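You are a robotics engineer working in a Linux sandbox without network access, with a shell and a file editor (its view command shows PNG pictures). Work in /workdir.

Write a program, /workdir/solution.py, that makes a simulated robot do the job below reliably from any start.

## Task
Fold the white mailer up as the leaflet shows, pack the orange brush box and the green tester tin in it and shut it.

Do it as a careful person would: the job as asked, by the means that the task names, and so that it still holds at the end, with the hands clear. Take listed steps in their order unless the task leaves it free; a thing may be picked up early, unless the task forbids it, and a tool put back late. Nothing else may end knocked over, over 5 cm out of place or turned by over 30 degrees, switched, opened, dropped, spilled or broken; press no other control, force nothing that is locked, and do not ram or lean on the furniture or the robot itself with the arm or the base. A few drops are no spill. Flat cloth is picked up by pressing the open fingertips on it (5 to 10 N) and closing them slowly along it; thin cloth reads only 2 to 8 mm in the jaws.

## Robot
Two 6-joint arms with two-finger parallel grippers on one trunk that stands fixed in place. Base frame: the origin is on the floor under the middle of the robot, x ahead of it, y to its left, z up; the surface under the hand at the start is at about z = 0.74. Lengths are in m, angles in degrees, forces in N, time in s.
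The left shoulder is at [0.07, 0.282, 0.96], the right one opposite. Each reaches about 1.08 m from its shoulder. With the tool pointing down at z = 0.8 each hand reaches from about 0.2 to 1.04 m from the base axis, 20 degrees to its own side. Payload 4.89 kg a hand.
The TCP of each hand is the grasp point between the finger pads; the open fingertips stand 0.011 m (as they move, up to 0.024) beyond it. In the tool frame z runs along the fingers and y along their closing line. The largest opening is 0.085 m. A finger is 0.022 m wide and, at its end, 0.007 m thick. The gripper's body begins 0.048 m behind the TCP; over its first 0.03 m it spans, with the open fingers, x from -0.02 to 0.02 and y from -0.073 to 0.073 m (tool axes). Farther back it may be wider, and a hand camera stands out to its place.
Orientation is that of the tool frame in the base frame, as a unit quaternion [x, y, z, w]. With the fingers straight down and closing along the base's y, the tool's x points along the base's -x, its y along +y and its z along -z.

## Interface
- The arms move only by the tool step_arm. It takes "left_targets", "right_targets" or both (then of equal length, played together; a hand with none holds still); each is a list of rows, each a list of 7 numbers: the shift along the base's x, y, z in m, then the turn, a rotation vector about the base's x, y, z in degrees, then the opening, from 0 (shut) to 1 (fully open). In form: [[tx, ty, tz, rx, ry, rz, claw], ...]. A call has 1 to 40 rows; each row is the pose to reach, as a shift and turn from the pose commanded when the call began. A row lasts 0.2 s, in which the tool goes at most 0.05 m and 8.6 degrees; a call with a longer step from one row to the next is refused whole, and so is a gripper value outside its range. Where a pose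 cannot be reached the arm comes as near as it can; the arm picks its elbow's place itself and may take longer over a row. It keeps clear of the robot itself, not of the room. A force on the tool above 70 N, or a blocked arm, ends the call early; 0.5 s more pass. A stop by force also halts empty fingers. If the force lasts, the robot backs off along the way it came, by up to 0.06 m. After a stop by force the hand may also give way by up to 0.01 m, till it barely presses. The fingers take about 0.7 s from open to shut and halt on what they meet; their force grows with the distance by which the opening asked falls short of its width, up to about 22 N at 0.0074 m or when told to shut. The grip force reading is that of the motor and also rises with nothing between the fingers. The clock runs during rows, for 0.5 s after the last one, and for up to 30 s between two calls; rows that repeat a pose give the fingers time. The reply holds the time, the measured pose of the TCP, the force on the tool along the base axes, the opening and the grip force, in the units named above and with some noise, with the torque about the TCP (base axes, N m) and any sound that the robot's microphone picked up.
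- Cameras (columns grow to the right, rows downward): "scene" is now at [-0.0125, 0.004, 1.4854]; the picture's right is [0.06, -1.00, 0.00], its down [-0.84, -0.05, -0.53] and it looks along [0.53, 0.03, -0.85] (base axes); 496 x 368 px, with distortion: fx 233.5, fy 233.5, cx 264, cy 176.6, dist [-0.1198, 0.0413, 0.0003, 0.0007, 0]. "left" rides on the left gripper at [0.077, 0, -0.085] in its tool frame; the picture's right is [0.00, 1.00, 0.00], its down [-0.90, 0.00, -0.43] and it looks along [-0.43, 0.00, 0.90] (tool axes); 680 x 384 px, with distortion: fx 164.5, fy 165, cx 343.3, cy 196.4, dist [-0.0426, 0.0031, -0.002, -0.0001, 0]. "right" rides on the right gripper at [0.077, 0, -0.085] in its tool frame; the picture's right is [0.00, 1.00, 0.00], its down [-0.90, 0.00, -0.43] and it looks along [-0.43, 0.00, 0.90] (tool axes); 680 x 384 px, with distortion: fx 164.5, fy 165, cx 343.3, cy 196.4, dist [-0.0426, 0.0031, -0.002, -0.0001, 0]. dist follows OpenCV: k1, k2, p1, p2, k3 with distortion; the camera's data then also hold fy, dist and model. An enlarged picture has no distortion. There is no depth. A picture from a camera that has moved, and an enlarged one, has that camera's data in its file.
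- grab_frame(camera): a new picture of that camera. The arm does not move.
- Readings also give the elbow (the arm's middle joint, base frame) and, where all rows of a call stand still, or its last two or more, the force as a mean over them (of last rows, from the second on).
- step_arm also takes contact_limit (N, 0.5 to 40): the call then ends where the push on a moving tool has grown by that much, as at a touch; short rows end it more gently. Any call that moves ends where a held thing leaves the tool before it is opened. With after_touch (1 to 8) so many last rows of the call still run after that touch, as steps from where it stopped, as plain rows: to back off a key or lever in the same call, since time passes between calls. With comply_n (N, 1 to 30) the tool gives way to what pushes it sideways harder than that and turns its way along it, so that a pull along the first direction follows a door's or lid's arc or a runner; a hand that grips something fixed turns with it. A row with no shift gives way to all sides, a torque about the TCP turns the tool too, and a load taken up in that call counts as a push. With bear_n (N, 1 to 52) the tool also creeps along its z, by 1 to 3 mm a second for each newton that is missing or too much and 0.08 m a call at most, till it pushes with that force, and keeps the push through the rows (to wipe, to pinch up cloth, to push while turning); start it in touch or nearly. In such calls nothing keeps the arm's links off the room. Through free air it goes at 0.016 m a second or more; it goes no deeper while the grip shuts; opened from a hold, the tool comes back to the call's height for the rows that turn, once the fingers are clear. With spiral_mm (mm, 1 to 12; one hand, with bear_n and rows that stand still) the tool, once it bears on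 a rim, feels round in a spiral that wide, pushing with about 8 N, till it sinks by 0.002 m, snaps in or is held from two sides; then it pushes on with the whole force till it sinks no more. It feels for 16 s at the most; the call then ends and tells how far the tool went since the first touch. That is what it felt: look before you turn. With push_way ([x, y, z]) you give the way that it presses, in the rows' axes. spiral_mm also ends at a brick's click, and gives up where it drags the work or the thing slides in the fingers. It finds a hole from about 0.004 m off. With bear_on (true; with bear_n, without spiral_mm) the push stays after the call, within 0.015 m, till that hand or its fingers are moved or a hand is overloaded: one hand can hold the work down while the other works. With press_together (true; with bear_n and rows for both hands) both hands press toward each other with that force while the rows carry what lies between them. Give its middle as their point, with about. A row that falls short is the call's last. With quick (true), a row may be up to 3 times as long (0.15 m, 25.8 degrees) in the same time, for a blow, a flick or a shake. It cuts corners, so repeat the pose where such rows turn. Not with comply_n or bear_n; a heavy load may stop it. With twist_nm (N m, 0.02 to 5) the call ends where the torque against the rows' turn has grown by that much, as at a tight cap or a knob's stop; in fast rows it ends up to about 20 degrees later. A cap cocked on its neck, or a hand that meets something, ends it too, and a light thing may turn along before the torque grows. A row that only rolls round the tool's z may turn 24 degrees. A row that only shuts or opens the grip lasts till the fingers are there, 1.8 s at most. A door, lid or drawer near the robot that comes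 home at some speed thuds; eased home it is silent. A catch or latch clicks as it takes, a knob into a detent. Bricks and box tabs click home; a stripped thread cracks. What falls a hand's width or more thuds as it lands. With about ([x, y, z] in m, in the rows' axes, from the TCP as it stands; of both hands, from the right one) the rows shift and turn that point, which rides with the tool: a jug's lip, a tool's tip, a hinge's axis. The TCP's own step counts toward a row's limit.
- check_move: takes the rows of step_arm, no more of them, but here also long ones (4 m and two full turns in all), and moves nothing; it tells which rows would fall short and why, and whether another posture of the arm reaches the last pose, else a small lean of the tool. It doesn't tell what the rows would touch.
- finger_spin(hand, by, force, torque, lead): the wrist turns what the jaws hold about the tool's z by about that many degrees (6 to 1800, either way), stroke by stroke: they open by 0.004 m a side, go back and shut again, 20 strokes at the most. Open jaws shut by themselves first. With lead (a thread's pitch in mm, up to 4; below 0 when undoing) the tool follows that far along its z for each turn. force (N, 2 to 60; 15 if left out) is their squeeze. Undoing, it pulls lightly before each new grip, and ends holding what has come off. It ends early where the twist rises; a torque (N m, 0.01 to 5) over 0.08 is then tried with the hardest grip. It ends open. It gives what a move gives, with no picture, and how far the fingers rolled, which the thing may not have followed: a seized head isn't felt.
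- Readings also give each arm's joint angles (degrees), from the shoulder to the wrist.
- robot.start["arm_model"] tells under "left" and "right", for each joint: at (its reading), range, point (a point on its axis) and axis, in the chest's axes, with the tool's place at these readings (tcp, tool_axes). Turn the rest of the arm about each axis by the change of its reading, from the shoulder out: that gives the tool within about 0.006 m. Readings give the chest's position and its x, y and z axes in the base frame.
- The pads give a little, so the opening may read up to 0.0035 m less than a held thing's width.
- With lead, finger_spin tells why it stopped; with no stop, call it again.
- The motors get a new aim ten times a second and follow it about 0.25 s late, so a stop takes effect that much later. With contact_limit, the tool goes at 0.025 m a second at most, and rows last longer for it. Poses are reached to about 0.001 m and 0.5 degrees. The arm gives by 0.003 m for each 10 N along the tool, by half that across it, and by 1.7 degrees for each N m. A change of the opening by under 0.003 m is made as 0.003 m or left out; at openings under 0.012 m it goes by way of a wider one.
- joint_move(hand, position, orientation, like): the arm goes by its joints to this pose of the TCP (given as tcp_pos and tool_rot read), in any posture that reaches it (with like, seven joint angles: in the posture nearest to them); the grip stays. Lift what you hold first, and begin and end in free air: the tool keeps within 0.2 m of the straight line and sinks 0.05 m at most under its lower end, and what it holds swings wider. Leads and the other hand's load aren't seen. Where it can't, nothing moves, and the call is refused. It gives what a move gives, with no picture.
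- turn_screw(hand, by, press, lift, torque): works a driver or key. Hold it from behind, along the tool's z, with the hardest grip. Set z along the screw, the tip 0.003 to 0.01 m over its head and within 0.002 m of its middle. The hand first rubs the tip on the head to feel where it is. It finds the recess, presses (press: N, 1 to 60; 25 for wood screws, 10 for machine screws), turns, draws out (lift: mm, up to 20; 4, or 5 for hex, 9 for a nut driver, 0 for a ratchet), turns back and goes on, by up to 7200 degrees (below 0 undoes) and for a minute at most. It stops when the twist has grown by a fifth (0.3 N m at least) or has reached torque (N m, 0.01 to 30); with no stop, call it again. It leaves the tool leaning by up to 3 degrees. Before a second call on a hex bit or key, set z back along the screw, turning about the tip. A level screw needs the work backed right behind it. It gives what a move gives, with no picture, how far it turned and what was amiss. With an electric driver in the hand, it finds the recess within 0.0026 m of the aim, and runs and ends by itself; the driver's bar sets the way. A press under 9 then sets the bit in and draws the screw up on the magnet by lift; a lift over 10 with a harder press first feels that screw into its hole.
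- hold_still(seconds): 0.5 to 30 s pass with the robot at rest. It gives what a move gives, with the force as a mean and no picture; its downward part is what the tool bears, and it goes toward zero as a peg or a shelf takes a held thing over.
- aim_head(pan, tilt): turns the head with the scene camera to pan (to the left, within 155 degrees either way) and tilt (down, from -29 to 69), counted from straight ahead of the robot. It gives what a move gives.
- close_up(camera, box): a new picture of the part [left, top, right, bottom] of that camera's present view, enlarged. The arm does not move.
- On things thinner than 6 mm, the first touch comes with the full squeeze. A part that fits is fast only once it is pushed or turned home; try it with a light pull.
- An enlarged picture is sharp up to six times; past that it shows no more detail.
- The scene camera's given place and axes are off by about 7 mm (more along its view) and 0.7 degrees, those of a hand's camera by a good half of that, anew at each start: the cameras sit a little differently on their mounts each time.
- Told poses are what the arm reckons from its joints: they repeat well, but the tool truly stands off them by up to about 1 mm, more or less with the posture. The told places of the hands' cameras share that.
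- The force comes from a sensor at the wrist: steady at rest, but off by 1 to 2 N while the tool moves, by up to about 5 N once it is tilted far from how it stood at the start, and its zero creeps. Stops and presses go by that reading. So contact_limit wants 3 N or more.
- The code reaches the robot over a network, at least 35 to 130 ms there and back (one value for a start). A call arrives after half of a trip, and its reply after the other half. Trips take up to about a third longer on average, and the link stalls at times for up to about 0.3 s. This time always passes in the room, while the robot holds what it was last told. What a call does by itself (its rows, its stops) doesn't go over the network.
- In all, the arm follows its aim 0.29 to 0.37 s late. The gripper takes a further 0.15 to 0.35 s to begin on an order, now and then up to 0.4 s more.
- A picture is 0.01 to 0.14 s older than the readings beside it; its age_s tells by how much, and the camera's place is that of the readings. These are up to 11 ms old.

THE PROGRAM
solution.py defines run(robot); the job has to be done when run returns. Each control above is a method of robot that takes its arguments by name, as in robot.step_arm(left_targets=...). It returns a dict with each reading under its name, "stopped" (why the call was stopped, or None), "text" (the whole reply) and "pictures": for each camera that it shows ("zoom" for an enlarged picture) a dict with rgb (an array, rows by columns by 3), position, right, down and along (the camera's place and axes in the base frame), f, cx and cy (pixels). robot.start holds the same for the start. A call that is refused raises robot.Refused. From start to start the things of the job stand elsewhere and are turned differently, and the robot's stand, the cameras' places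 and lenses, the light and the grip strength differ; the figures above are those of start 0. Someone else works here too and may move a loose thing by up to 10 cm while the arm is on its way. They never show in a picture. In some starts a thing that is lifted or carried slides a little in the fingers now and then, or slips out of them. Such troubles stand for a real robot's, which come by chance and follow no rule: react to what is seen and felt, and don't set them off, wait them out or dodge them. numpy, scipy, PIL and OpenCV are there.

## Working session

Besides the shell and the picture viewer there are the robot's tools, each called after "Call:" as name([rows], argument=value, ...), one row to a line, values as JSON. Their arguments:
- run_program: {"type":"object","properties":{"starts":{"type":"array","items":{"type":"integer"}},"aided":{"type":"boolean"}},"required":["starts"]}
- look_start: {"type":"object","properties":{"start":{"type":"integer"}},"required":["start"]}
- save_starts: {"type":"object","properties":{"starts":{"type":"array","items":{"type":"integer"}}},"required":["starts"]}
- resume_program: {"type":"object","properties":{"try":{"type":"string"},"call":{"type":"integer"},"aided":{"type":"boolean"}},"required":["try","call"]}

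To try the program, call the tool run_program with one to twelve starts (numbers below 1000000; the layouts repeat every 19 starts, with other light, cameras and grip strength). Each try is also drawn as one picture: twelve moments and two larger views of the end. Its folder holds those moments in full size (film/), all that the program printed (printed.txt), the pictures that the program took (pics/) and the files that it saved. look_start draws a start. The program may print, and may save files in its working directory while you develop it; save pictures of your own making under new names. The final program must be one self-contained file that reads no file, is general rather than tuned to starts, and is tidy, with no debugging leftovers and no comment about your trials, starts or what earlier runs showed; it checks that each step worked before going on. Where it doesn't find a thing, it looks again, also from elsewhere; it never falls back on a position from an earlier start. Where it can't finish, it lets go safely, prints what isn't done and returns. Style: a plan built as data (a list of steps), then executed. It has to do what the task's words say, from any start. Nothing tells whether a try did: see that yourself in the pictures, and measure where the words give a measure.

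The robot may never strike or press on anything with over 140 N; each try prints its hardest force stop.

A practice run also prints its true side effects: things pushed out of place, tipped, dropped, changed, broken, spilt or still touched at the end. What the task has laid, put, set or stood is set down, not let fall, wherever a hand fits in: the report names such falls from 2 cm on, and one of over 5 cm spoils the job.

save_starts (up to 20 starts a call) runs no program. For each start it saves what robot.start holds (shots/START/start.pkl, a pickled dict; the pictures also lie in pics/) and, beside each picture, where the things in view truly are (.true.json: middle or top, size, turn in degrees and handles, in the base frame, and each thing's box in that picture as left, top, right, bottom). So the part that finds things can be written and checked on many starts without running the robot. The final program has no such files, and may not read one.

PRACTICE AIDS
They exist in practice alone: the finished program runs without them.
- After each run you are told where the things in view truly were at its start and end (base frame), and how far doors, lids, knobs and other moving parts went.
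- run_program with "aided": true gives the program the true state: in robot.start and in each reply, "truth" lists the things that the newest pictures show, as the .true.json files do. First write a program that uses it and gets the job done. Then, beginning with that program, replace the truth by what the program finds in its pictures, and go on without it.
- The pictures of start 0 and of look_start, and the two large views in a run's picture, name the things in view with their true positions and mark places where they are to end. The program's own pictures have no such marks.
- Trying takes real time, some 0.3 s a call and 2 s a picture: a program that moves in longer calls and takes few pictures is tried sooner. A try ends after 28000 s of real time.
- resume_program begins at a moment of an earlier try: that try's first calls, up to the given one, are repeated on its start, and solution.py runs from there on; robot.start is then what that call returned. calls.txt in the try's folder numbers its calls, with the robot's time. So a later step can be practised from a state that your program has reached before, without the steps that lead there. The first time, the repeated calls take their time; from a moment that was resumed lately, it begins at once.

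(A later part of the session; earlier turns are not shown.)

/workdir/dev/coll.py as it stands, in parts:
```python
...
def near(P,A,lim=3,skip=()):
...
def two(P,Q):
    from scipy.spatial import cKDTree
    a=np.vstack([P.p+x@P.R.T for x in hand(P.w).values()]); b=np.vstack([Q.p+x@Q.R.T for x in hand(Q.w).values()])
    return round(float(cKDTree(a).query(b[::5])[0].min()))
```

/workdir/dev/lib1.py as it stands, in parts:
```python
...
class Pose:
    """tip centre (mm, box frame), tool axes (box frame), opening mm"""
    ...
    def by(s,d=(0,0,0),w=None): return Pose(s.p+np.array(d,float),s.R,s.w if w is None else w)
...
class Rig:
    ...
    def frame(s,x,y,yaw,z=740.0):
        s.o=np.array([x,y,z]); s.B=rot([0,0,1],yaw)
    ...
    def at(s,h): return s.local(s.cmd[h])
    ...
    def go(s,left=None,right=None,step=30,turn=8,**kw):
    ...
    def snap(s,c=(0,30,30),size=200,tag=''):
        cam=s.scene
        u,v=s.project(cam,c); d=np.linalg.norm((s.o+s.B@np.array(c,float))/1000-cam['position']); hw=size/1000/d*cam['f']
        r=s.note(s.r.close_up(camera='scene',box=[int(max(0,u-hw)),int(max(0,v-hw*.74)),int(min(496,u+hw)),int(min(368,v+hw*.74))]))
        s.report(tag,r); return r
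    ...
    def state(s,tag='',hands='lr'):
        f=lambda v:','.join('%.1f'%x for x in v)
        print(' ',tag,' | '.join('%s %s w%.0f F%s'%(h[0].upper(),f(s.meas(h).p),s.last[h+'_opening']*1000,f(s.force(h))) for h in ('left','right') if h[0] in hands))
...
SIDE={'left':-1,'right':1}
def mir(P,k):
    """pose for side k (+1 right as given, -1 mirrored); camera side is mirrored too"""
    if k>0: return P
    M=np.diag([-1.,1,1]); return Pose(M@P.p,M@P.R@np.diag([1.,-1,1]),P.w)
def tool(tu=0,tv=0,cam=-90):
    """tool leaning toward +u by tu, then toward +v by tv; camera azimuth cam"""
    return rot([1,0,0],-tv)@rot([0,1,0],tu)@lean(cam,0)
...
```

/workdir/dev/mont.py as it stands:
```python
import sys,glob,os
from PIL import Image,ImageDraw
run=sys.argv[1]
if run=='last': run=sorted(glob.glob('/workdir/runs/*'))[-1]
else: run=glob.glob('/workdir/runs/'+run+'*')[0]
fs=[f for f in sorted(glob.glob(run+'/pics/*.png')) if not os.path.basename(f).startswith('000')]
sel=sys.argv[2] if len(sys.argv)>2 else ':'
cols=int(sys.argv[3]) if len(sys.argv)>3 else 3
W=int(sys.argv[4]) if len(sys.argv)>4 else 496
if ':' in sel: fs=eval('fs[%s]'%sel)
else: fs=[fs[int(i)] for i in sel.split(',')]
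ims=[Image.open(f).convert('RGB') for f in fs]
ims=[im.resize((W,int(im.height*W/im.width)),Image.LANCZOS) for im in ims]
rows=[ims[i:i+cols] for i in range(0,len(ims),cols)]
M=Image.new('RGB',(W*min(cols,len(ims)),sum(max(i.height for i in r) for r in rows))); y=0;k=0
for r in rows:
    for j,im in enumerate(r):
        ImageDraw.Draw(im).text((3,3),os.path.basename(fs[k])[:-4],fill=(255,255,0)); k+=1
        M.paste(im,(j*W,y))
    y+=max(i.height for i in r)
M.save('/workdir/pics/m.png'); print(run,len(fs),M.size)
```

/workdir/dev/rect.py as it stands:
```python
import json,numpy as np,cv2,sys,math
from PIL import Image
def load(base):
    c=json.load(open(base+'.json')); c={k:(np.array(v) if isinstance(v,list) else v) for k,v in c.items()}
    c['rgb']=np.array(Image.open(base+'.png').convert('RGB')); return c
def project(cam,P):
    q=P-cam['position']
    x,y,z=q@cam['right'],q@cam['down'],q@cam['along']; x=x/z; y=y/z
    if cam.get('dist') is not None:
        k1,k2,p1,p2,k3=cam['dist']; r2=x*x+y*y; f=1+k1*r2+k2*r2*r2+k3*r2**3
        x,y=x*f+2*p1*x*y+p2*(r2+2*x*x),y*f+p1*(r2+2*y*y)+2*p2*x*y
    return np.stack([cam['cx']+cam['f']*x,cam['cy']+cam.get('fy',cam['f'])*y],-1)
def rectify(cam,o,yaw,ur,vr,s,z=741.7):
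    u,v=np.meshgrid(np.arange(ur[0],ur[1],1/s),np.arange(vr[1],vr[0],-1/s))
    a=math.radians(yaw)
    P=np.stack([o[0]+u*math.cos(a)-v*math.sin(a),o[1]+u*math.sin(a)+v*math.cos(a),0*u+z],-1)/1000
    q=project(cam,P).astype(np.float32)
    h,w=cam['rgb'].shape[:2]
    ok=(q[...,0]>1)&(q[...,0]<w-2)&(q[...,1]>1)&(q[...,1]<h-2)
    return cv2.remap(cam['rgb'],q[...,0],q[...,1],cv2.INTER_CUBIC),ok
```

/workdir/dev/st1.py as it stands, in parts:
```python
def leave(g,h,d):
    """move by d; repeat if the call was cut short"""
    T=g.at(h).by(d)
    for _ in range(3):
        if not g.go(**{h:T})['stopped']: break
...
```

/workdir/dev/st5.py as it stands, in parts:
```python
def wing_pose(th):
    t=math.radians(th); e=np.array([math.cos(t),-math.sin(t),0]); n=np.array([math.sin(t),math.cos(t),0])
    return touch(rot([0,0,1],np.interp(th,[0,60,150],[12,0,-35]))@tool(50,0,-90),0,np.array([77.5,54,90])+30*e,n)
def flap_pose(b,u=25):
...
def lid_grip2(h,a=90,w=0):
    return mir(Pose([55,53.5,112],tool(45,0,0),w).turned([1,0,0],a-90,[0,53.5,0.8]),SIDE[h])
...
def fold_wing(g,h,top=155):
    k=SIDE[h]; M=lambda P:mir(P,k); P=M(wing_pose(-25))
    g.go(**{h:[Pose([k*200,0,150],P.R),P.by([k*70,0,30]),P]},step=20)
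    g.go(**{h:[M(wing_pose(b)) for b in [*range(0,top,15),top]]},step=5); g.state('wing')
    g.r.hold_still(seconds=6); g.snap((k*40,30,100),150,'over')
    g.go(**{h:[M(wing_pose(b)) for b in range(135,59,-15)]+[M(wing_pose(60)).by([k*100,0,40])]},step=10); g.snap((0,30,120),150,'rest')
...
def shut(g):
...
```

Call:
resume_program(try="039_start1", call=287, aided=true)

```text
start 1: the program ran to its end; ended at 631 s after 24 calls; force stops 1, the hardest at 74 N; side effects: mailer flap is still touched; picture: runs/040_start1/film.png
truly, at the start (base frame, m): white mailer middle [0.422, 0.033, 0.741], turned -86.0 degrees; orange brush box middle [0.543, -0.263, 0.748], turned -52.0 degrees; white mailer inside top [0.426, 0.033, 0.742], turned -86.0 degrees; green tester tin middle [0.65, 0.277, 0.748], turned -140.0 degrees; grey outer cup middle [0.575, -0.385, 0.772], turned -90.0 degrees; mailer leaflet middle [0.825, -0.032, 0.873], turned -102.0 degrees; light switch rocker middle [0.986, 0.5, 1.193], turned to 7.0 degrees (shut -7.0, open 7.0); white cup liner middle [0.485, -0.38, 0.769], turned -90.0 degrees; white mailer right lid wing middle [0.59, -0.054, 0.741], turned to 0.0 degrees (shut 90.0, open 0.0); black cup collar middle [0.625, -0.48, 0.748], turned 90.0 degrees; white mailer right back ear middle [0.508, -0.069, 0.741], turned to 0.0 degrees (shut 90.0, open 0.0); white mailer right inner wall middle [0.433, -0.138, 0.741], turned to 0.0 degrees (shut 90.0, open 0.0); white mailer right wall top middle [0.431, -0.109, 0.741], turned to 0.0 degrees (shut 90.0, open 0.0); white mailer tuck flap middle [0.658, 0.048, 0.741], turned to -0.0 degrees (shut 90.0, open 0.0); spray gun leaflet middle [0.794, -0.59, 0.873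], turned -90.0 degrees; white mailer right outer wall middle [0.429, -0.08, 0.741], turned to -0.0 degrees (shut 90.0, open 0.0)
truly, at the end (base frame, m): white mailer middle [0.464, -0.003, 0.741], turned -90.0 degrees; orange brush box middle [0.43, -0.002, 0.75], turned -90.0 degrees; green tester tin middle [0.483, -0.002, 0.75], turned -138.0 degrees; white mailer lid middle [0.489, -0.003, 0.839], turned to 32.8 degrees (shut 90.0, open 0.0); white mailer tuck flap middle [0.437, -0.003, 0.879], turned to 65.8 degrees (shut 90.0, open 0.0); white mailer back wall middle [0.517, -0.003, 0.768], turned to 90.1 degrees (shut 90.0, open 0.0); white mailer left lid wing middle [0.471, 0.077, 0.83], turned to 84.4 degrees (shut 90.0, open 0.0); white mailer right lid wing middle [0.471, -0.081, 0.83], turned to 87.7 degrees (shut 90.0, open 0.0); white mailer front wall middle [0.411, -0.003, 0.768], turned to 90.1 degrees (shut 90.0, open 0.0); white mailer left inner wall middle [0.464, 0.078, 0.768], turned to 82.9 degrees (shut 90.0, open 0.0); white mailer left wall top middle [0.464, 0.081, 0.795], turned to 96.9 degrees (shut 90.0, open 0.0); white mailer left outer wall middle [0.464, 0.083, 0.768], turned to 89.5 degrees (shut 90.0, open 0.0); white mailer right wall top middle [0.464, -0.087, 0.795], turned to 95.0 degrees (shut 90.0, open 0.0); white mailer right inner wall middle [0.464, -0.084, 0.768], turned to 84.2 degrees (shut 90.0, open 0.0); white mailer left front ear middle [0.434, 0.081, 0.766], turned to 89.5 degrees (shut 90.0, open 0.0); white mailer right outer wall middle [0.464, -0.089, 0.768], turned to 89.5 degrees (shut 90.0, open 0.0)
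truly, parts that move: light switch rocker turns from -7 (shut) to 7 (open) degrees: 7 at the start, 7 to 7 on the way, 7 at the end; white mailer right lid wing turns from 90 (shut) to 0 (open) degrees: 0 at the start, 0 to 149 on the way, 87.7 at the end; white mailer right back ear turns from 90 (shut) to 0 (open) degrees: 0 at the start, 0 to 0 on the way, 0 at the end; white mailer right inner wall turns from 90 (shut) to 0 (open) degrees: 0 at the start, 0 to 84.6 on the way, 84.2 at the end; white mailer right wall top turns from 90 (shut) to 0 (open) degrees: 0 at the start, 0 to 95.7 on the way, 95 at the end; white mailer tuck flap turns from 90 (shut) to 0 (open) degrees: -0 at the start, -0 to 101.2 on the way, 65.8 at the end; white mailer right outer wall turns from 90 (shut) to 0 (open) degrees: -0 at the start, -0 to 89.5 on the way, 89.5 at the end; white mailer left lid wing turns from 90 (shut) to 0 (open) degrees: 0.1 at the start, -0.2 to 142.6 on the way, 84.4 at the end
 back 91; lid 14; Lback ear 90; Linner 84; Lwall top 95; Louter 90; Lwing 84; Rwing 88; Lfront ear 90; front 90; Rinner 84
  (30, 82) L -10.7,67.3,32.3 w0 F-4.2,2.0,0.0 | R -0.2,13.5,136.7 w70 F0.2,0.3,1.1
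[] BOX 0,0,1 yaw -90 tilt 0; tuck flap 82; back 91; lid 28; Lback ear 90; Linner 84; Lwall top 95; Louter 90; Lwing 84; Rwing 88; Lfront ear 90; Rwall top 95; front 90
  (45, 94) L -10.7,67.3,32.3 w0 F-4.3,2.0,0.2 | R -0.3,-2.2,111.0 w70 F-0.0,-0.4,1.2
[] BOX 0,0,1 yaw -90 tilt 0; tuck flap 101; lid 31; back 91; Lback ear 90; Rwing 88; Lwing 83; Linner 84; Lwall top 95; Louter 90; Rwall top 95; front 90; Lfront ear 90
  OFF right 5.5
  (55, 104) L -10.7,67.3,32.4 w0 F-4.4,1.8,0.0 | R -0.4,-4.1,97.7 w72 F1.6,2.4,10.9
[] BOX 0,0,1 yaw -90 tilt 0; tuck flap 72; lid 23; back 91; Lback ear 90; Rwing 88; Lwing 83; Linner 84; Lwall top 95; Louter 90; front 90; Rwall top 95; Lfront ear 90
  OFF right 7.2
  (62, 108) L -10.7,67.2,32.4 w0 F-4.3,2.6,-0.2 | R -0.6,-5.4,87.8 w75 F-0.1,6.5,23.2
[] BOX 0,0,1 yaw -90 tilt 0; lid 28; tuck flap 80; back 92; Lback ear 90; Lwing 83; Rwing 88; front 90; Linner 84; Lwall top 95; Louter 90; Rwall top 95; Rinner 84
  OFF right 11.6
  (67, 107) L -10.7,67.1,32.4 w0 F-4.1,1.9,-0.1 | R -0.8,-4.5,83.2 w77 F4.7,13.2,41.1
[] BOX 0,0,1 yaw -90 tilt 0; lid 30; back 92; tuck flap 84; Lback ear 90; Lwing 83; Rwing 88; front 90; Linner 84; Lwall top 95; Louter 90; Rwall top 95; Rinner 84
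  STOPPED: stopped in row 6 (right hand): the force on the tool passed its limit at 74 N (the readings are from after the
  (72, 104) L -11.4,67.5,32.0 w0 F-4.2,3.0,0.1 | R -0.6,-4.5,83.2 w71 F2.7,-1.0,12.6
[] BOX -0,-10,3 yaw -90 tilt 2; lid 28; tuck flap 93; back 91; Lback ear 90; Lwing 84; Rwing 88; front 90; Lwall top 97; Rwall top 95; Linner 83; Louter 90; Rinner 84
  open L -11.1,67.0,32.5 w0 F-4.2,1.8,0.5 | R -0.7,-13.0,82.0 w85 F0.7,0.4,9.9
[] BOX -0,-2,1 yaw -90 tilt 0; lid 33; back 91; tuck flap 73; Lback ear 90; front 90; Lwing 85; Rwing 88; Linner 83; Lwall top 97; Rwall top 95; Louter 90; Rinner 84
  OFF right 15.4
  down L -11.2,67.8,32.6 w0 F-3.6,6.5,-1.0 | R -1.4,-7.4,70.9 w86 F4.6,-0.3,41.9
[] BOX -0,-1,8 yaw -90 tilt 8; lid 52; back 90; tuck flap 75; front 90; Lback ear 90; Lwing 88; Rwing 88; Lwall top 97; Linner 83; Rwall top 95; Louter 90; Rinner 84
  OFF right 21.6
[let go] BOX 1,-4,1 yaw -90 tilt 0; lid 33; tuck flap 66; back 90; Lback ear 90; Lwing 84; Rwing 88; front 90; Linner 83; Lwall top 97; Louter 90; Rwall top 95; Rinner 84
```

```bash
cd /workdir/dev; python3 mont.py 040 -10: 3 496; head -c 900 ../runs/040*/printed.txt
```

```text
/workdir/runs/040_start1 10 (1488, 1476)
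  (15, 75) L -10.7,67.3,32.3 w0 F-4.3,1.9,0.1 | R -0.1,37.8,156.2 w70 F0.2,0.8,0.8
[] BOX 0,0,1 yaw -90 tilt 0; tuck flap 76; back 91; lid 14; Lback ear 90; Linner 84; Lwall top 95; Louter 90; Lwing 84; Rwing 88; Lfront ear 90; front 90; Rinner 84
  (30, 82) L -10.7,67.3,32.3 w0 F-4.2,2.0,0.0 | R -0.2,13.5,136.7 w70 F0.2,0.3,1.1
[] BOX 0,0,1 yaw -90 tilt 0; tuck flap 82; back 91; lid 28; Lback ear 90; Linner 84; Lwall top 95; Louter 90; Lwing 84; Rwing 88; Lfront ear 90; Rwall top 95; front 90
  (45, 94) L -10.7,67.3,32.3 w0 F-4.3,2.0,0.2 | R -0.3,-2.2,111.0 w70 F-0.0,-0.4,1.2
[] BOX 0,0,1 yaw -90 tilt 0; tuck flap 101; lid 31; back 91; Lback ear 90; Rwing 88; Lwing 83; Linner 84; Lwall top 95; Louter 90; Rwall top 95; front 90; Lfront ear 90
  OFF right 5.5
  (55, 104) L -10.7,67.3,32.4 w0 F-4.4,1.8,0.0 | R -0.4,-4.1,97.7 w72 F1.6,2.4,10.9
[] BOX 0,0,1 yaw -90 tilt 0; tuck flap 72; lid 
```

View /workdir/pics/m.png

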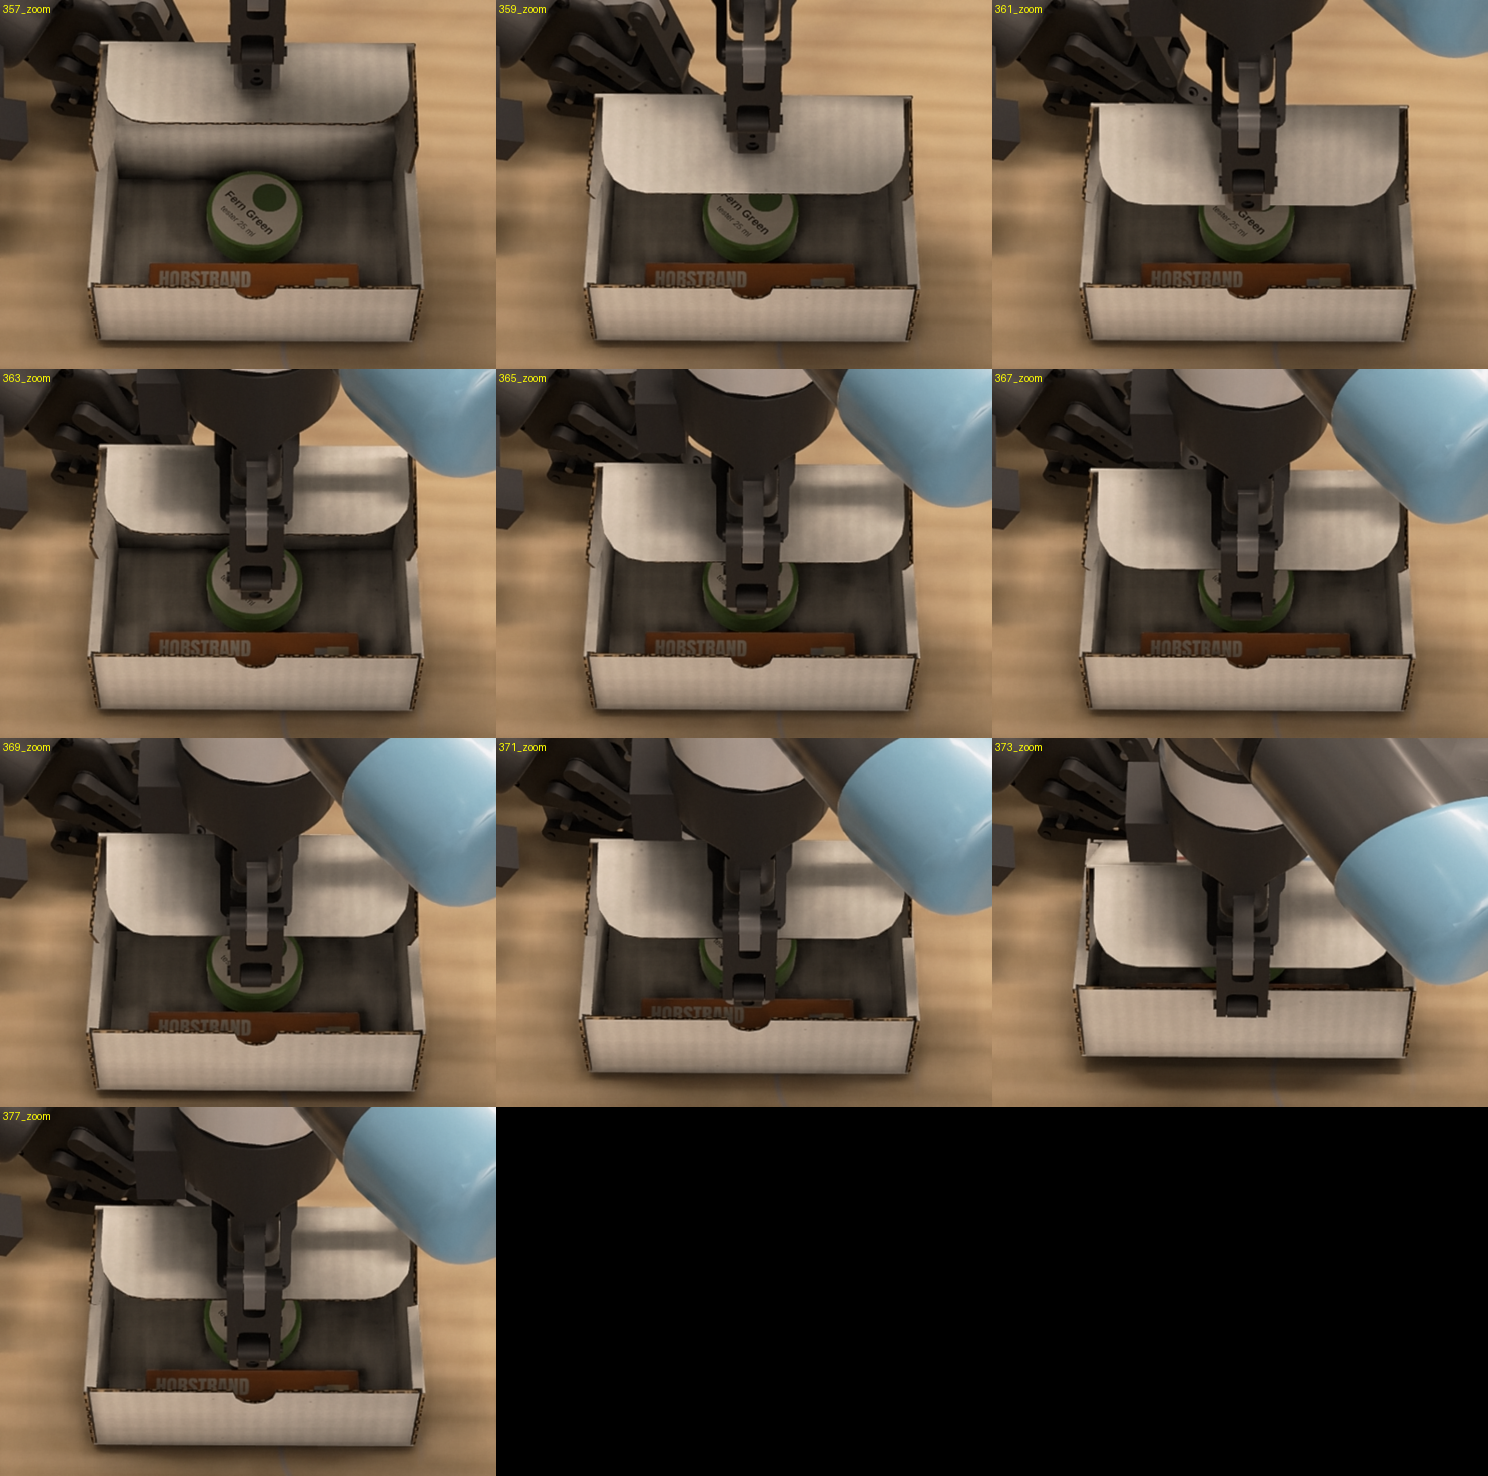

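```bash
cd /workdir/dev; python3 - <<'EOF'
s=open('st5.py').read()
s=s.replace("np.interp(th,[0,60,150],[12,0,-35]))@tool(50,0,-90)","np.interp(th,[0,60,150,175],[12,0,-35,-45]))@tool(np.interp(th,[120,175],[50,57]),0,-90)")
s+='''def hold_front(g,h):
    k=SIDE[h]; G=mir(Pose([25,-53.5,25],tool(15,0,0),24),k)
    g.go(**{h:[G.by([k*150,-30,80]),G.by([0,-10,70]),G.by([0,0,40]),G]},step=20); g.go(**{h:[G.by(w=0)]*5})
def free_front(g,h):
    g.go(**{h:[g.at(h).by(w=24)]*3}); leave(g,h,[0,0,45]); g.go(**{h:[g.at(h).by([0,-25,20]),g.at(h).by([SIDE[h]*170,-30,70])]})
'''
open('st5.py','w').write(s)
EOF
cat > t1.py <<'EOF'
from coll import *
for f in ('st1','st2','st5'): exec(open(f+'.py').read())
A=dict(front=89,back=89,lid=1,Rwing=95,Lwing=95,tuck=60)
for s in 'LR': A.update({s+'fear':90,s+'bear':90,s+'outer':90,s+'top':88,s+'inner':91})
G=mir(Pose([25,-53.5,25],tool(15,0,0),0),-1)
for th in (120,135,150,160,172):
    P=wing_pose(th); print('wing',th,P.p,near(P,dict(A,Rwing=max(th,0)),8),two(P,lid_grip2('left')),two(P,G))
EOF
python3 t1.py
cat > e.py <<'EOF'
def run(robot):
    g=Rig(robot); g.frame(468,-2,-90)
    hold_front(g,'right'); fold_wing(g,'left',172); free_front(g,'right')
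    hold_front(g,'left'); fold_wing(g,'right',172); free_front(g,'left')
    shut(g)
EOF
./mk.sh lib1.py st1.py st2.py st3.py st4.py st5.py e.py
```

```text
wing 120 [68.  24.9 90. ] tip+/Rwing 0.2 pad+/Rwing 2.2 tip-/Rwing 4.7 116 91
wing 135 [61.5 27.5 90. ] tip+/Rwing 0.3 pad+/Rwing 2.8 tip-/Rwing 4.5 108 86
wing 150 [55.7 31.8 90. ] tip+/Rwing 0.4 pad+/Rwing 3.2 tip-/Rwing 4.1 101 73
wing 160 [52.3 35.4 90. ] tip+/Rwing 0.4 pad+/Rwing 3.4 tip-/Rwing 3.8 97 62
wing 172 [49.1 40.5 90. ] tip+/lid 3.7 tip+/Rwing 0.4 pad+/lid 7.0 pad+/Rwing 3.6 link+/tuck 6.7 tip-/lid 6.3 tip-/Rwing 3.5 pad-/Rwing 7.5 93 49
```

Call:
resume_program(try="039_start1", call=287, aided=true)

```text
start 1: the program ran to its end; ended at 702 s after 46 calls; force stops 0; side effects: none; picture: runs/041_start1/film.png
truly, at the start (base frame, m): white mailer middle [0.422, 0.033, 0.741], turned -86.0 degrees; orange brush box middle [0.543, -0.263, 0.748], turned -52.0 degrees; white mailer inside top [0.426, 0.033, 0.742], turned -86.0 degrees; green tester tin middle [0.65, 0.277, 0.748], turned -140.0 degrees; grey outer cup middle [0.575, -0.385, 0.772], turned -90.0 degrees; mailer leaflet middle [0.825, -0.032, 0.873], turned -102.0 degrees; light switch rocker middle [0.986, 0.5, 1.193], turned to 7.0 degrees (shut -7.0, open 7.0); white cup liner middle [0.485, -0.38, 0.769], turned -90.0 degrees; white mailer right lid wing middle [0.59, -0.054, 0.741], turned to 0.0 degrees (shut 90.0, open 0.0); black cup collar middle [0.625, -0.48, 0.748], turned 90.0 degrees; white mailer right back ear middle [0.508, -0.069, 0.741], turned to 0.0 degrees (shut 90.0, open 0.0); white mailer right inner wall middle [0.433, -0.138, 0.741], turned to 0.0 degrees (shut 90.0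, open 0.0); white mailer right wall top middle [0.431, -0.109, 0.741], turned to 0.0 degrees (shut 90.0, open 0.0); white mailer tuck flap middle [0.658, 0.048, 0.741], turned to -0.0 degrees (shut 90.0, open 0.0); spray gun leaflet middle [0.794, -0.59, 0.873], turned -90.0 degrees; white mailer right outer wall middle [0.429, -0.08, 0.741], turned to -0.0 degrees (shut 90.0, open 0.0)
truly, at the end (base frame, m): white mailer middle [0.468, -0.002, 0.741], turned -90.0 degrees; orange brush box middle [0.435, -0.001, 0.75], turned -90.0 degrees; white mailer inside top [0.472, -0.002, 0.742], turned -90.0 degrees; green tester tin middle [0.487, -0.001, 0.75], turned -138.0 degrees; white mailer back wall middle [0.521, -0.002, 0.768], turned to 91.1 degrees (shut 90.0, open 0.0); white mailer lid middle [0.468, -0.002, 0.799], turned to 84.7 degrees (shut 90.0, open 0.0); white mailer tuck flap middle [0.416, -0.002, 0.779], turned to 94.5 degrees (shut 90.0, open 0.0); white mailer front wall middle [0.414, -0.002, 0.768], turned to 89.6 degrees (shut 90.0, open 0.0); white mailer left lid wing middle [0.465, 0.075, 0.779], turned to 91.9 degrees (shut 90.0, open 0.0); white mailer left inner wall middle [0.468, 0.079, 0.768], turned to 84.1 degrees (shut 90.0, open 0.0); white mailer left wall top middle [0.468, 0.082, 0.795], turned to 95.1 degrees (shut 90.0, open 0.0); white mailer left outer wall middle [0.468, 0.084, 0.768], turned to 89.5 degrees (shut 90.0, open 0.0); white mailer right wall top middle [0.467, -0.086, 0.795], turned to 95.0 degrees (shut 90.0, open 0.0); white mailer right lid wing middle [0.464, -0.079, 0.779], turned to 91.3 degrees (shut 90.0, open 0.0); white mailer right inner wall middle [0.467, -0.083, 0.768], turned to 84.2 degrees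 (shut 90.0, open 0.0); white mailer left front ear middle [0.438, 0.082, 0.767], turned to 89.5 degrees (shut 90.0, open 0.0)
truly, parts that move: light switch rocker turns from -7 (shut) to 7 (open) degrees: 7 at the start, 7 to 7 on the way, 7 at the end; white mailer right lid wing turns from 90 (shut) to 0 (open) degrees: 0 at the start, 0 to 153 on the way, 91.3 at the end; white mailer right back ear turns from 90 (shut) to 0 (open) degrees: 0 at the start, 0 to 0 on the way, 0 at the end; white mailer right inner wall turns from 90 (shut) to 0 (open) degrees: 0 at the start, 0 to 84.2 on the way, 84.2 at the end; white mailer right wall top turns from 90 (shut) to 0 (open) degrees: 0 at the start, 0 to 95.1 on the way, 95 at the end; white mailer tuck flap turns from 90 (shut) to 0 (open) degrees: -0 at the start, -0 to 104.6 on the way, 94.5 at the end; white mailer right outer wall turns from 90 (shut) to 0 (open) degrees: -0 at the start, -0 to 89.5 on the way, 89.5 at the end; white mailer left lid wing turns from 90 (shut) to 0 (open) degrees: 83.6 at the start, 83.6 to 154.5 on the way, 91.9 at the end
ter 90; back 89; Lwing 92; Rfront ear 90; Rinner 84; Rwall top 95; Router 90; Rwing 91
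  (15, 75) L -10.7,67.1,32.8 w0 F-3.8,2.6,-0.3 | R -0.0,37.1,156.2 w71 F0.3,0.5,0.5
[] BOX 0,1,1 yaw -90 tilt 0; tuck flap 76; back 91; lid 14; Linner 84; Lwall top 95; Lwing 92; Louter 90; Rwing 91; Lfront ear 90; front 90; Rinner 84; Rwall top 95
  (30, 82) L -10.7,67.1,32.8 w0 F-3.3,2.3,-0.1 | R -0.1,13.3,136.8 w71 F-0.1,-0.1,1.0
[] BOX 0,1,1 yaw -90 tilt 0; tuck flap 83; back 91; lid 27; Linner 84; Lwall top 95; Lwing 92; Louter 90; Rwing 91; Lfront ear 90; Rwall top 95; front 90; Rinner 84
  (45, 94) L -10.7,67.1,32.9 w0 F-3.9,2.5,0.3 | R -0.6,-2.0,110.7 w71 F0.4,-1.0,1.7
[] BOX 0,1,1 yaw -90 tilt 0; tuck flap 93; lid 42; back 91; Linner 84; Lwing 92; Lwall top 95; Rwing 91; Louter 90; Rwall top 95; front 90; Lfront ear 90; Rinner 84
  (55, 104) L -10.8,67.2,32.9 w0 F-3.4,3.3,0.1 | R -0.2,-7.0,92.4 w71 F0.6,-2.1,1.7
[] BOX 0,3,1 yaw -90 tilt 0; lid 52; tuck flap 98; back 91; Lwing 92; Rwing 91; Linner 84; Lwall top 95; Louter 90; front 90; Rwall top 95; Rinner 84; Lfront ear 90
  (62, 108) L -10.8,67.3,32.9 w0 F-3.6,3.6,-0.1 | R -0.3,-9.7,80.3 w71 F0.1,-1.2,1.1
[] BOX 0,3,1 yaw -90 tilt 0; lid 59; tuck flap 101; back 91; front 90; Lwing 92; Rwing 91; Linner 84; Lwall top 95; Louter 90; Rwall top 95; Rinner 84; Lfront ear 90
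  (67, 107) L -10.8,67.3,32.9 w0 F-3.9,3.6,-0.1 | R -0.2,-11.3,71.5 w71 F0.3,-1.6,1.0
[] BOX 0,3,1 yaw -90 tilt 0; lid 62; tuck flap 101; back 91; front 90; Lwing 92; Rwing 91; Linner 84; Lwall top 95; Louter 90; Rwall top 95; Rinner 84; Lfront ear 90
  (72, 104) L -10.7,67.0,32.9 w0 F-3.9,2.5,0.2 | R -0.3,-12.9,65.6 w71 F0.8,-1.5,4.8
[] BOX 0,0,1 yaw -90 tilt 0; lid 69; tuck flap 105; back 91; front 91; Lwing 92; Rwing 91; Lwall top 95; Rwall top 95; Linner 84; Louter 90; Rinner 84; Lfront ear 90
  open L -10.7,67.1,32.8 w0 F-3.8,2.6,0.2 | R -0.6,-21.2,62.6 w85 F0.3,0.1,-0.2
[] BOX 0,0,1 yaw -90 tilt 0; lid 79; tuck flap 99; back 91; front 90; Lwing 92; Rwing 91; Lwall top 95; Rwall top 95; Linner 84; Louter 90; Rinner 84; Lfront ear 90
  down L -10.7,67.0,32.9 w0 F-3.8,2.4,0.3 | R -0.8,-20.4,57.2 w85 F0.4,-0.0,3.6
[] BOX 0,0,1 yaw -90 tilt 0; lid 84; back 91; tuck flap 95; front 90; Lwing 92; Rwing 91; Lwall top 95; Rwall top 95; Linner 84; Rinner 84; Louter 90; Lfront ear 90
[let go] BOX 0,0,1 yaw -90 tilt 0; back 91; lid 85; tuck flap 94; front 90; Lwing 92; Linner 84; Lwall top 95; Louter 90; Rwall top 95; Rwing 91; Rinner 84; Lfront ear 90
```

```bash
cd /workdir/dev; ./calls.sh 041 | tail -1; cat > e.py <<'EOF'
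def run(robot):
    g=Rig(robot); g.frame(468,-2,-90); h='right'
    P=Pose([0,-30,55],tool(0,0,-90),60)
    g.go(left=[g.at('left').by([0,20,0]),g.at('left').by([-120,30,60])])
    g.go(right=[P.by([0,0,45]),P.by([0,0,12])])
    for z in (58,56,55,54,53,52):
        g.go(right=P.by([0,0,z-55]),step=1); g.state(z,'r'); g.snap((0,0,60),130,'')
    g.go(right=P.by([0,0,0]),step=1)
    robot.hold_still(seconds=6); leave(g,h,[0,0,40]); g.go(right=P.by([200,0,100])); g.snap((0,0,60),130,'let go'); robot.hold_still(seconds=20); g.snap((0,0,60),130,'later')
EOF
./mk.sh lib1.py st1.py st2.py st3.py st4.py st5.py e.py
```

```text
333 702.0 s close_up
```

Call:
resume_program(try="041_start1", call=333, aided=true)

```text
start 1: the program ran to its end; ended at 747 s after 22 calls; force stops 0; side effects: none; picture: runs/042_start1/film.png
truly, at the start (base frame, m): white mailer middle [0.422, 0.033, 0.741], turned -86.0 degrees; orange brush box middle [0.543, -0.263, 0.748], turned -52.0 degrees; white mailer inside top [0.426, 0.033, 0.742], turned -86.0 degrees; green tester tin middle [0.65, 0.277, 0.748], turned -140.0 degrees; grey outer cup middle [0.575, -0.385, 0.772], turned -90.0 degrees; mailer leaflet middle [0.825, -0.032, 0.873], turned -102.0 degrees; light switch rocker middle [0.986, 0.5, 1.193], turned to 7.0 degrees (shut -7.0, open 7.0); white cup liner middle [0.485, -0.38, 0.769], turned -90.0 degrees; white mailer right lid wing middle [0.59, -0.054, 0.741], turned to 0.0 degrees (shut 90.0, open 0.0); black cup collar middle [0.625, -0.48, 0.748], turned 90.0 degrees; white mailer right back ear middle [0.508, -0.069, 0.741], turned to 0.0 degrees (shut 90.0, open 0.0); white mailer right inner wall middle [0.433, -0.138, 0.741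], turned to 0.0 degrees (shut 90.0, open 0.0); white mailer right wall top middle [0.431, -0.109, 0.741], turned to 0.0 degrees (shut 90.0, open 0.0); white mailer tuck flap middle [0.658, 0.048, 0.741], turned to -0.0 degrees (shut 90.0, open 0.0); spray gun leaflet middle [0.794, -0.59, 0.873], turned -90.0 degrees; white mailer right outer wall middle [0.429, -0.08, 0.741], turned to -0.0 degrees (shut 90.0, open 0.0)
truly, at the end (base frame, m): white mailer middle [0.468, -0.002, 0.741], turned -90.0 degrees; orange brush box middle [0.435, -0.001, 0.75], turned -90.0 degrees; white mailer inside top [0.472, -0.002, 0.742], turned -90.0 degrees; green tester tin middle [0.487, -0.001, 0.75], turned -138.0 degrees; white mailer left wall top middle [0.468, 0.082, 0.795], turned to 95.1 degrees (shut 90.0, open 0.0); white mailer left outer wall middle [0.468, 0.084, 0.768], turned to 89.5 degrees (shut 90.0, open 0.0); white mailer left lid wing middle [0.467, 0.075, 0.773], turned to 91.9 degrees (shut 90.0, open 0.0); white mailer left inner wall middle [0.468, 0.079, 0.768], turned to 84.1 degrees (shut 90.0, open 0.0); white mailer left front ear middle [0.438, 0.082, 0.767], turned to 89.5 degrees (shut 90.0, open 0.0); white mailer right wall top middle [0.467, -0.086, 0.795], turned to 95.0 degrees (shut 90.0, open 0.0); white mailer back wall middle [0.521, -0.002, 0.768], turned to 90.9 degrees (shut 90.0, open 0.0); white mailer right outer wall middle [0.467, -0.088, 0.768], turned to 89.5 degrees (shut 90.0, open 0.0); white mailer right front ear middle [0.437, -0.085, 0.767], turned to 89.5 degrees (shut 90.0, open 0.0); white mailer lid middle [0.468, -0.002, 0.793], turned to 91.3 degrees (shut 90.0, open 0.0); white mailer right lid wing middle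 [0.467, -0.079, 0.773], turned to 91.3 degrees (shut 90.0, open 0.0); white mailer right inner wall middle [0.467, -0.083, 0.768], turned to 84.2 degrees (shut 90.0, open 0.0)
truly, parts that move: light switch rocker turns from -7 (shut) to 7 (open) degrees: 7 at the start, 7 to 7 on the way, 7 at the end; white mailer right lid wing turns from 90 (shut) to 0 (open) degrees: 0 at the start, 0 to 153 on the way, 91.3 at the end; white mailer right back ear turns from 90 (shut) to 0 (open) degrees: 0 at the start, 0 to 0 on the way, 0 at the end; white mailer right inner wall turns from 90 (shut) to 0 (open) degrees: 0 at the start, 0 to 84.2 on the way, 84.2 at the end; white mailer right wall top turns from 90 (shut) to 0 (open) degrees: 0 at the start, 0 to 95.1 on the way, 95 at the end; white mailer tuck flap turns from 90 (shut) to 0 (open) degrees: -0 at the start, -0 to 104.6 on the way, 88.2 at the end; white mailer right outer wall turns from 90 (shut) to 0 (open) degrees: -0 at the start, -0 to 89.5 on the way, 89.5 at the end; white mailer left lid wing turns from 90 (shut) to 0 (open) degrees: 83.6 at the start, 83.6 to 154.5 on the way, 91.9 at the end
  58 R -0.0,-30.1,58.1 w60 F0.2,-0.4,0.3
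[] BOX 0,0,1 yaw -90 tilt 0; lid 87; tuck flap 92; front 90; Rwing 91; Rwall top 95; Lwing 92; Lwall top 95; back 91; Rfront ear 90; Lfront ear 90; Rinner 84; Linner 84
  56 R 0.2,-30.0,56.3 w60 F0.6,-0.5,0.4
[] BOX 0,0,1 yaw -90 tilt 0; lid 89; tuck flap 91; front 90; Rwall top 95; Rwing 91; Lwing 92; Lwall top 95; back 91; Rfront ear 90; Lfront ear 90; Rinner 84; Linner 84
  55 R 0.2,-30.0,55.5 w60 F0.7,-0.5,0.6
[] BOX 0,0,1 yaw -90 tilt 0; lid 89; tuck flap 90; front 90; Rwall top 95; Rwing 91; Lwing 92; Lwall top 95; back 91; Rfront ear 90; Lfront ear 90; Rinner 84; Linner 84
  54 R 0.1,-29.9,54.9 w60 F0.6,-0.5,0.4
[] BOX 0,0,1 yaw -90 tilt 0; lid 90; tuck flap 90; front 90; Rwall top 95; Rwing 91; Lwall top 95; Lwing 92; back 91; Rfront ear 90; Lfront ear 90; Rinner 84; Linner 84
  53 R 0.1,-30.0,53.4 w60 F0.1,0.1,0.4
[] BOX 0,0,1 yaw -90 tilt 0; lid 91; tuck flap 89; front 90; Rwall top 95; Rwing 91; Lwall top 95; Lwing 92; back 91; Rfront ear 90; Lfront ear 90; Rinner 84; Linner 84
  52 R -0.0,-30.3,52.8 w60 F0.3,-0.2,0.6
[] BOX 0,0,1 yaw -90 tilt 0; lid 91; tuck flap 88; front 90; Rwall top 95; Lwall top 95; Rwing 91; Lwing 92; back 91; Rfront ear 90; Lfront ear 90; Rinner 84; Linner 84
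[let go] BOX 0,0,1 yaw -90 tilt 0; Lwall top 95; Louter 90; Lwing 92; Linner 84; Lfront ear 90; Rwall top 95; back 91; Router 90; Rfront ear 90; lid 91; Rwing 91; Rinner 84
[later] BOX 0,0,1 yaw -90 tilt 0; Lwall top 95; Louter 90; Lwing 92; Linner 84; Lfront ear 90; Rwall top 95; back 91; Router 90; Rfront ear 90; lid 91; Rwing 91; Rinner 84
```

```bash
cd /workdir/dev; python3 - <<'EOF'
from PIL import Image
import glob,pickle,numpy as np
a=Image.open(sorted(glob.glob('/workdir/runs/042*/pics/*zoom.png'))[-1]).convert('RGB'); print(a.size)
b=Image.open('/workdir/shots/1/pics/000_scene.png').convert('RGB').crop((210,30,350,145)).resize((700,575),Image.LANCZOS)
M=Image.new('RGB',(a.width+700,max(a.height,575))); M.paste(a,(0,0)); M.paste(b,(a.width,0)); M.save('/workdir/pics/m.png')
EOF
```

```text
(496, 369)
```

View /workdir/pics/m.png

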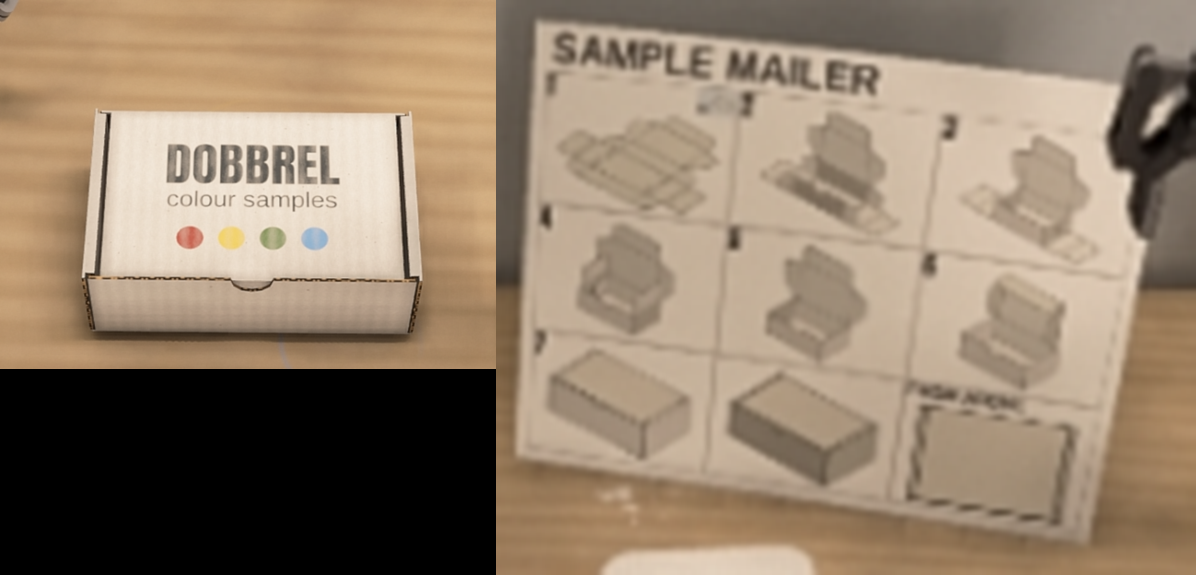

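```bash
cd /workdir/dev; cat top.py; python3 top.py; ls -t ../pics | head -5; python3 - <<'EOF'
import json,glob
for s in range(19):
    T={}
    for c in ('scene','left','right'):
        for t in json.load(open(f'/workdir/shots/{s}/pics/000_{c}.true.json')): T[t['name']]=t
    f=lambda n:'(%d,%d,%d)'%(T[n]['centre'][0]*1000,T[n]['centre'][1]*1000,T[n]['yaw']) if n in T else '-'
    oth=[(n,int(t['centre'][0]*1000),int(t['centre'][1]*1000)) for n,t in T.items() if 'mailer' not in n and 'centre' in t and abs(t['centre'][1])<0.45 and 'brush box' not in n and 'tester' not in n]
    print(s,'M',f('white mailer'),'B',f('orange brush box'),'T',f('green tester tin'),'L',f('mailer leaflet'),' '.join('%s(%d,%d)'%(n.split()[-1],x,y) for n,x,y in oth))
EOF
```

```text
from rect import *
ims=[]
for i in range(19):
    c=load('../shots/%d/pics/000_scene'%i); T=json.load(open('../shots/%d/pics/000_scene.true.json'%i))['things']
    s=0.25; im,ok=rectify(c,(0,0),-90,(-600,600),(100,1050),s); im=np.ascontiguousarray(im)
    px=lambda x,y:(int((-y*1000+600)*s),int((1050-x*1000)*s))
    for x in (.3,.5,.7): cv2.line(im,px(x,.6),px(x,-.6),(0,255,255),1)
    cv2.line(im,px(.1,0),px(1.05,0),(0,255,255),1)
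    o=[]
    for t in T:
        if 'leaflet' in t['name']:
            a=math.radians(t['yaw']); R=np.array([[math.cos(a),-math.sin(a)],[math.sin(a),math.cos(a)]])
            q=[px(*(np.array(t['centre'][:2])+R@(np.array(t['size'][:2])*d/2))) for d in ((1,1),(1,-1),(-1,-1),(-1,1))]
            cv2.polylines(im,[np.array(q)],True,(255,0,0),1)
        if t['name'] in('white mailer','mailer leaflet'): o.append((t['name'][:7],t['centre'][:2],t['yaw']))
    print(i,sorted(o))
    cv2.putText(im,str(i),(3,14),0,.5,(255,255,0),1); ims.append(im)
ims.append(0*im)
Image.fromarray(np.vstack([np.hstack(ims[r*5:r*5+5]) for r in range(4)])).save('../pics/m.png')
0 [('mailer ', [0.818, 0.009], -91.0), ('white m', [0.388, 0.047], -97.0)]
1 [('mailer ', [0.825, -0.032], -102.0), ('white m', [0.422, 0.033], -86.0)]
2 [('mailer ', [0.768, -0.021], -104.0), ('white m', [0.399, 0.064], -114.0)]
3 [('mailer ', [0.766, 0.043], -90.0), ('white m', [0.35, 0.046], -64.0)]
4 [('white m', [0.468, -0.037], -108.0)]
5 [('white m', [0.412, 0.083], -127.0)]
6 [('mailer ', [0.747, -0.08], -106.0), ('white m', [0.351, 0.038], -86.0)]
7 [('mailer ', [0.732, 0.059], -81.0), ('white m', [0.361, 0.045], -83.0)]
8 [('white m', [0.486, 0.039], -63.0)]
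9 [('mailer ', [0.83, -0.062], -87.0), ('white m', [0.524, -0.075], 7.0)]
10 [('mailer ', [0.838, 0.058], -98.0), ('white m', [0.457, -0.077], -59.0)]
11 [('white m', [0.477, 0.063], -64.0)]
12 [('mailer ', [0.808, -0.057], -96.0), ('white m', [0.436, 0.13], -57.0)]
13 [('white m', [0.478, -0.006], -56.0)]
14 [('white m', [0.595, 0.035], -44.0)]
15 [('mailer ', [0.717, -0.016], -94.0), ('white m', [0.334, 0.035], -64.0)]
16 [('mailer ', [0.754, -0.081], -86.0), ('white m', [0.363, -0.134], -117.0)]
17 [('mailer ', [0.898, -0.181], -91.0), ('white m', [0.545, -0.06], -126.0)]
18 [('mailer ', [0.736, -0.005], -85.0), ('white m', [0.346, -0.151], -82.0)]
m.png
blank.png
all.png
leaf.pngTraceback (most recent call last):
  File "<stdin>", line 5, in <module>
TypeError: string indices must be integers, not 'str'
```

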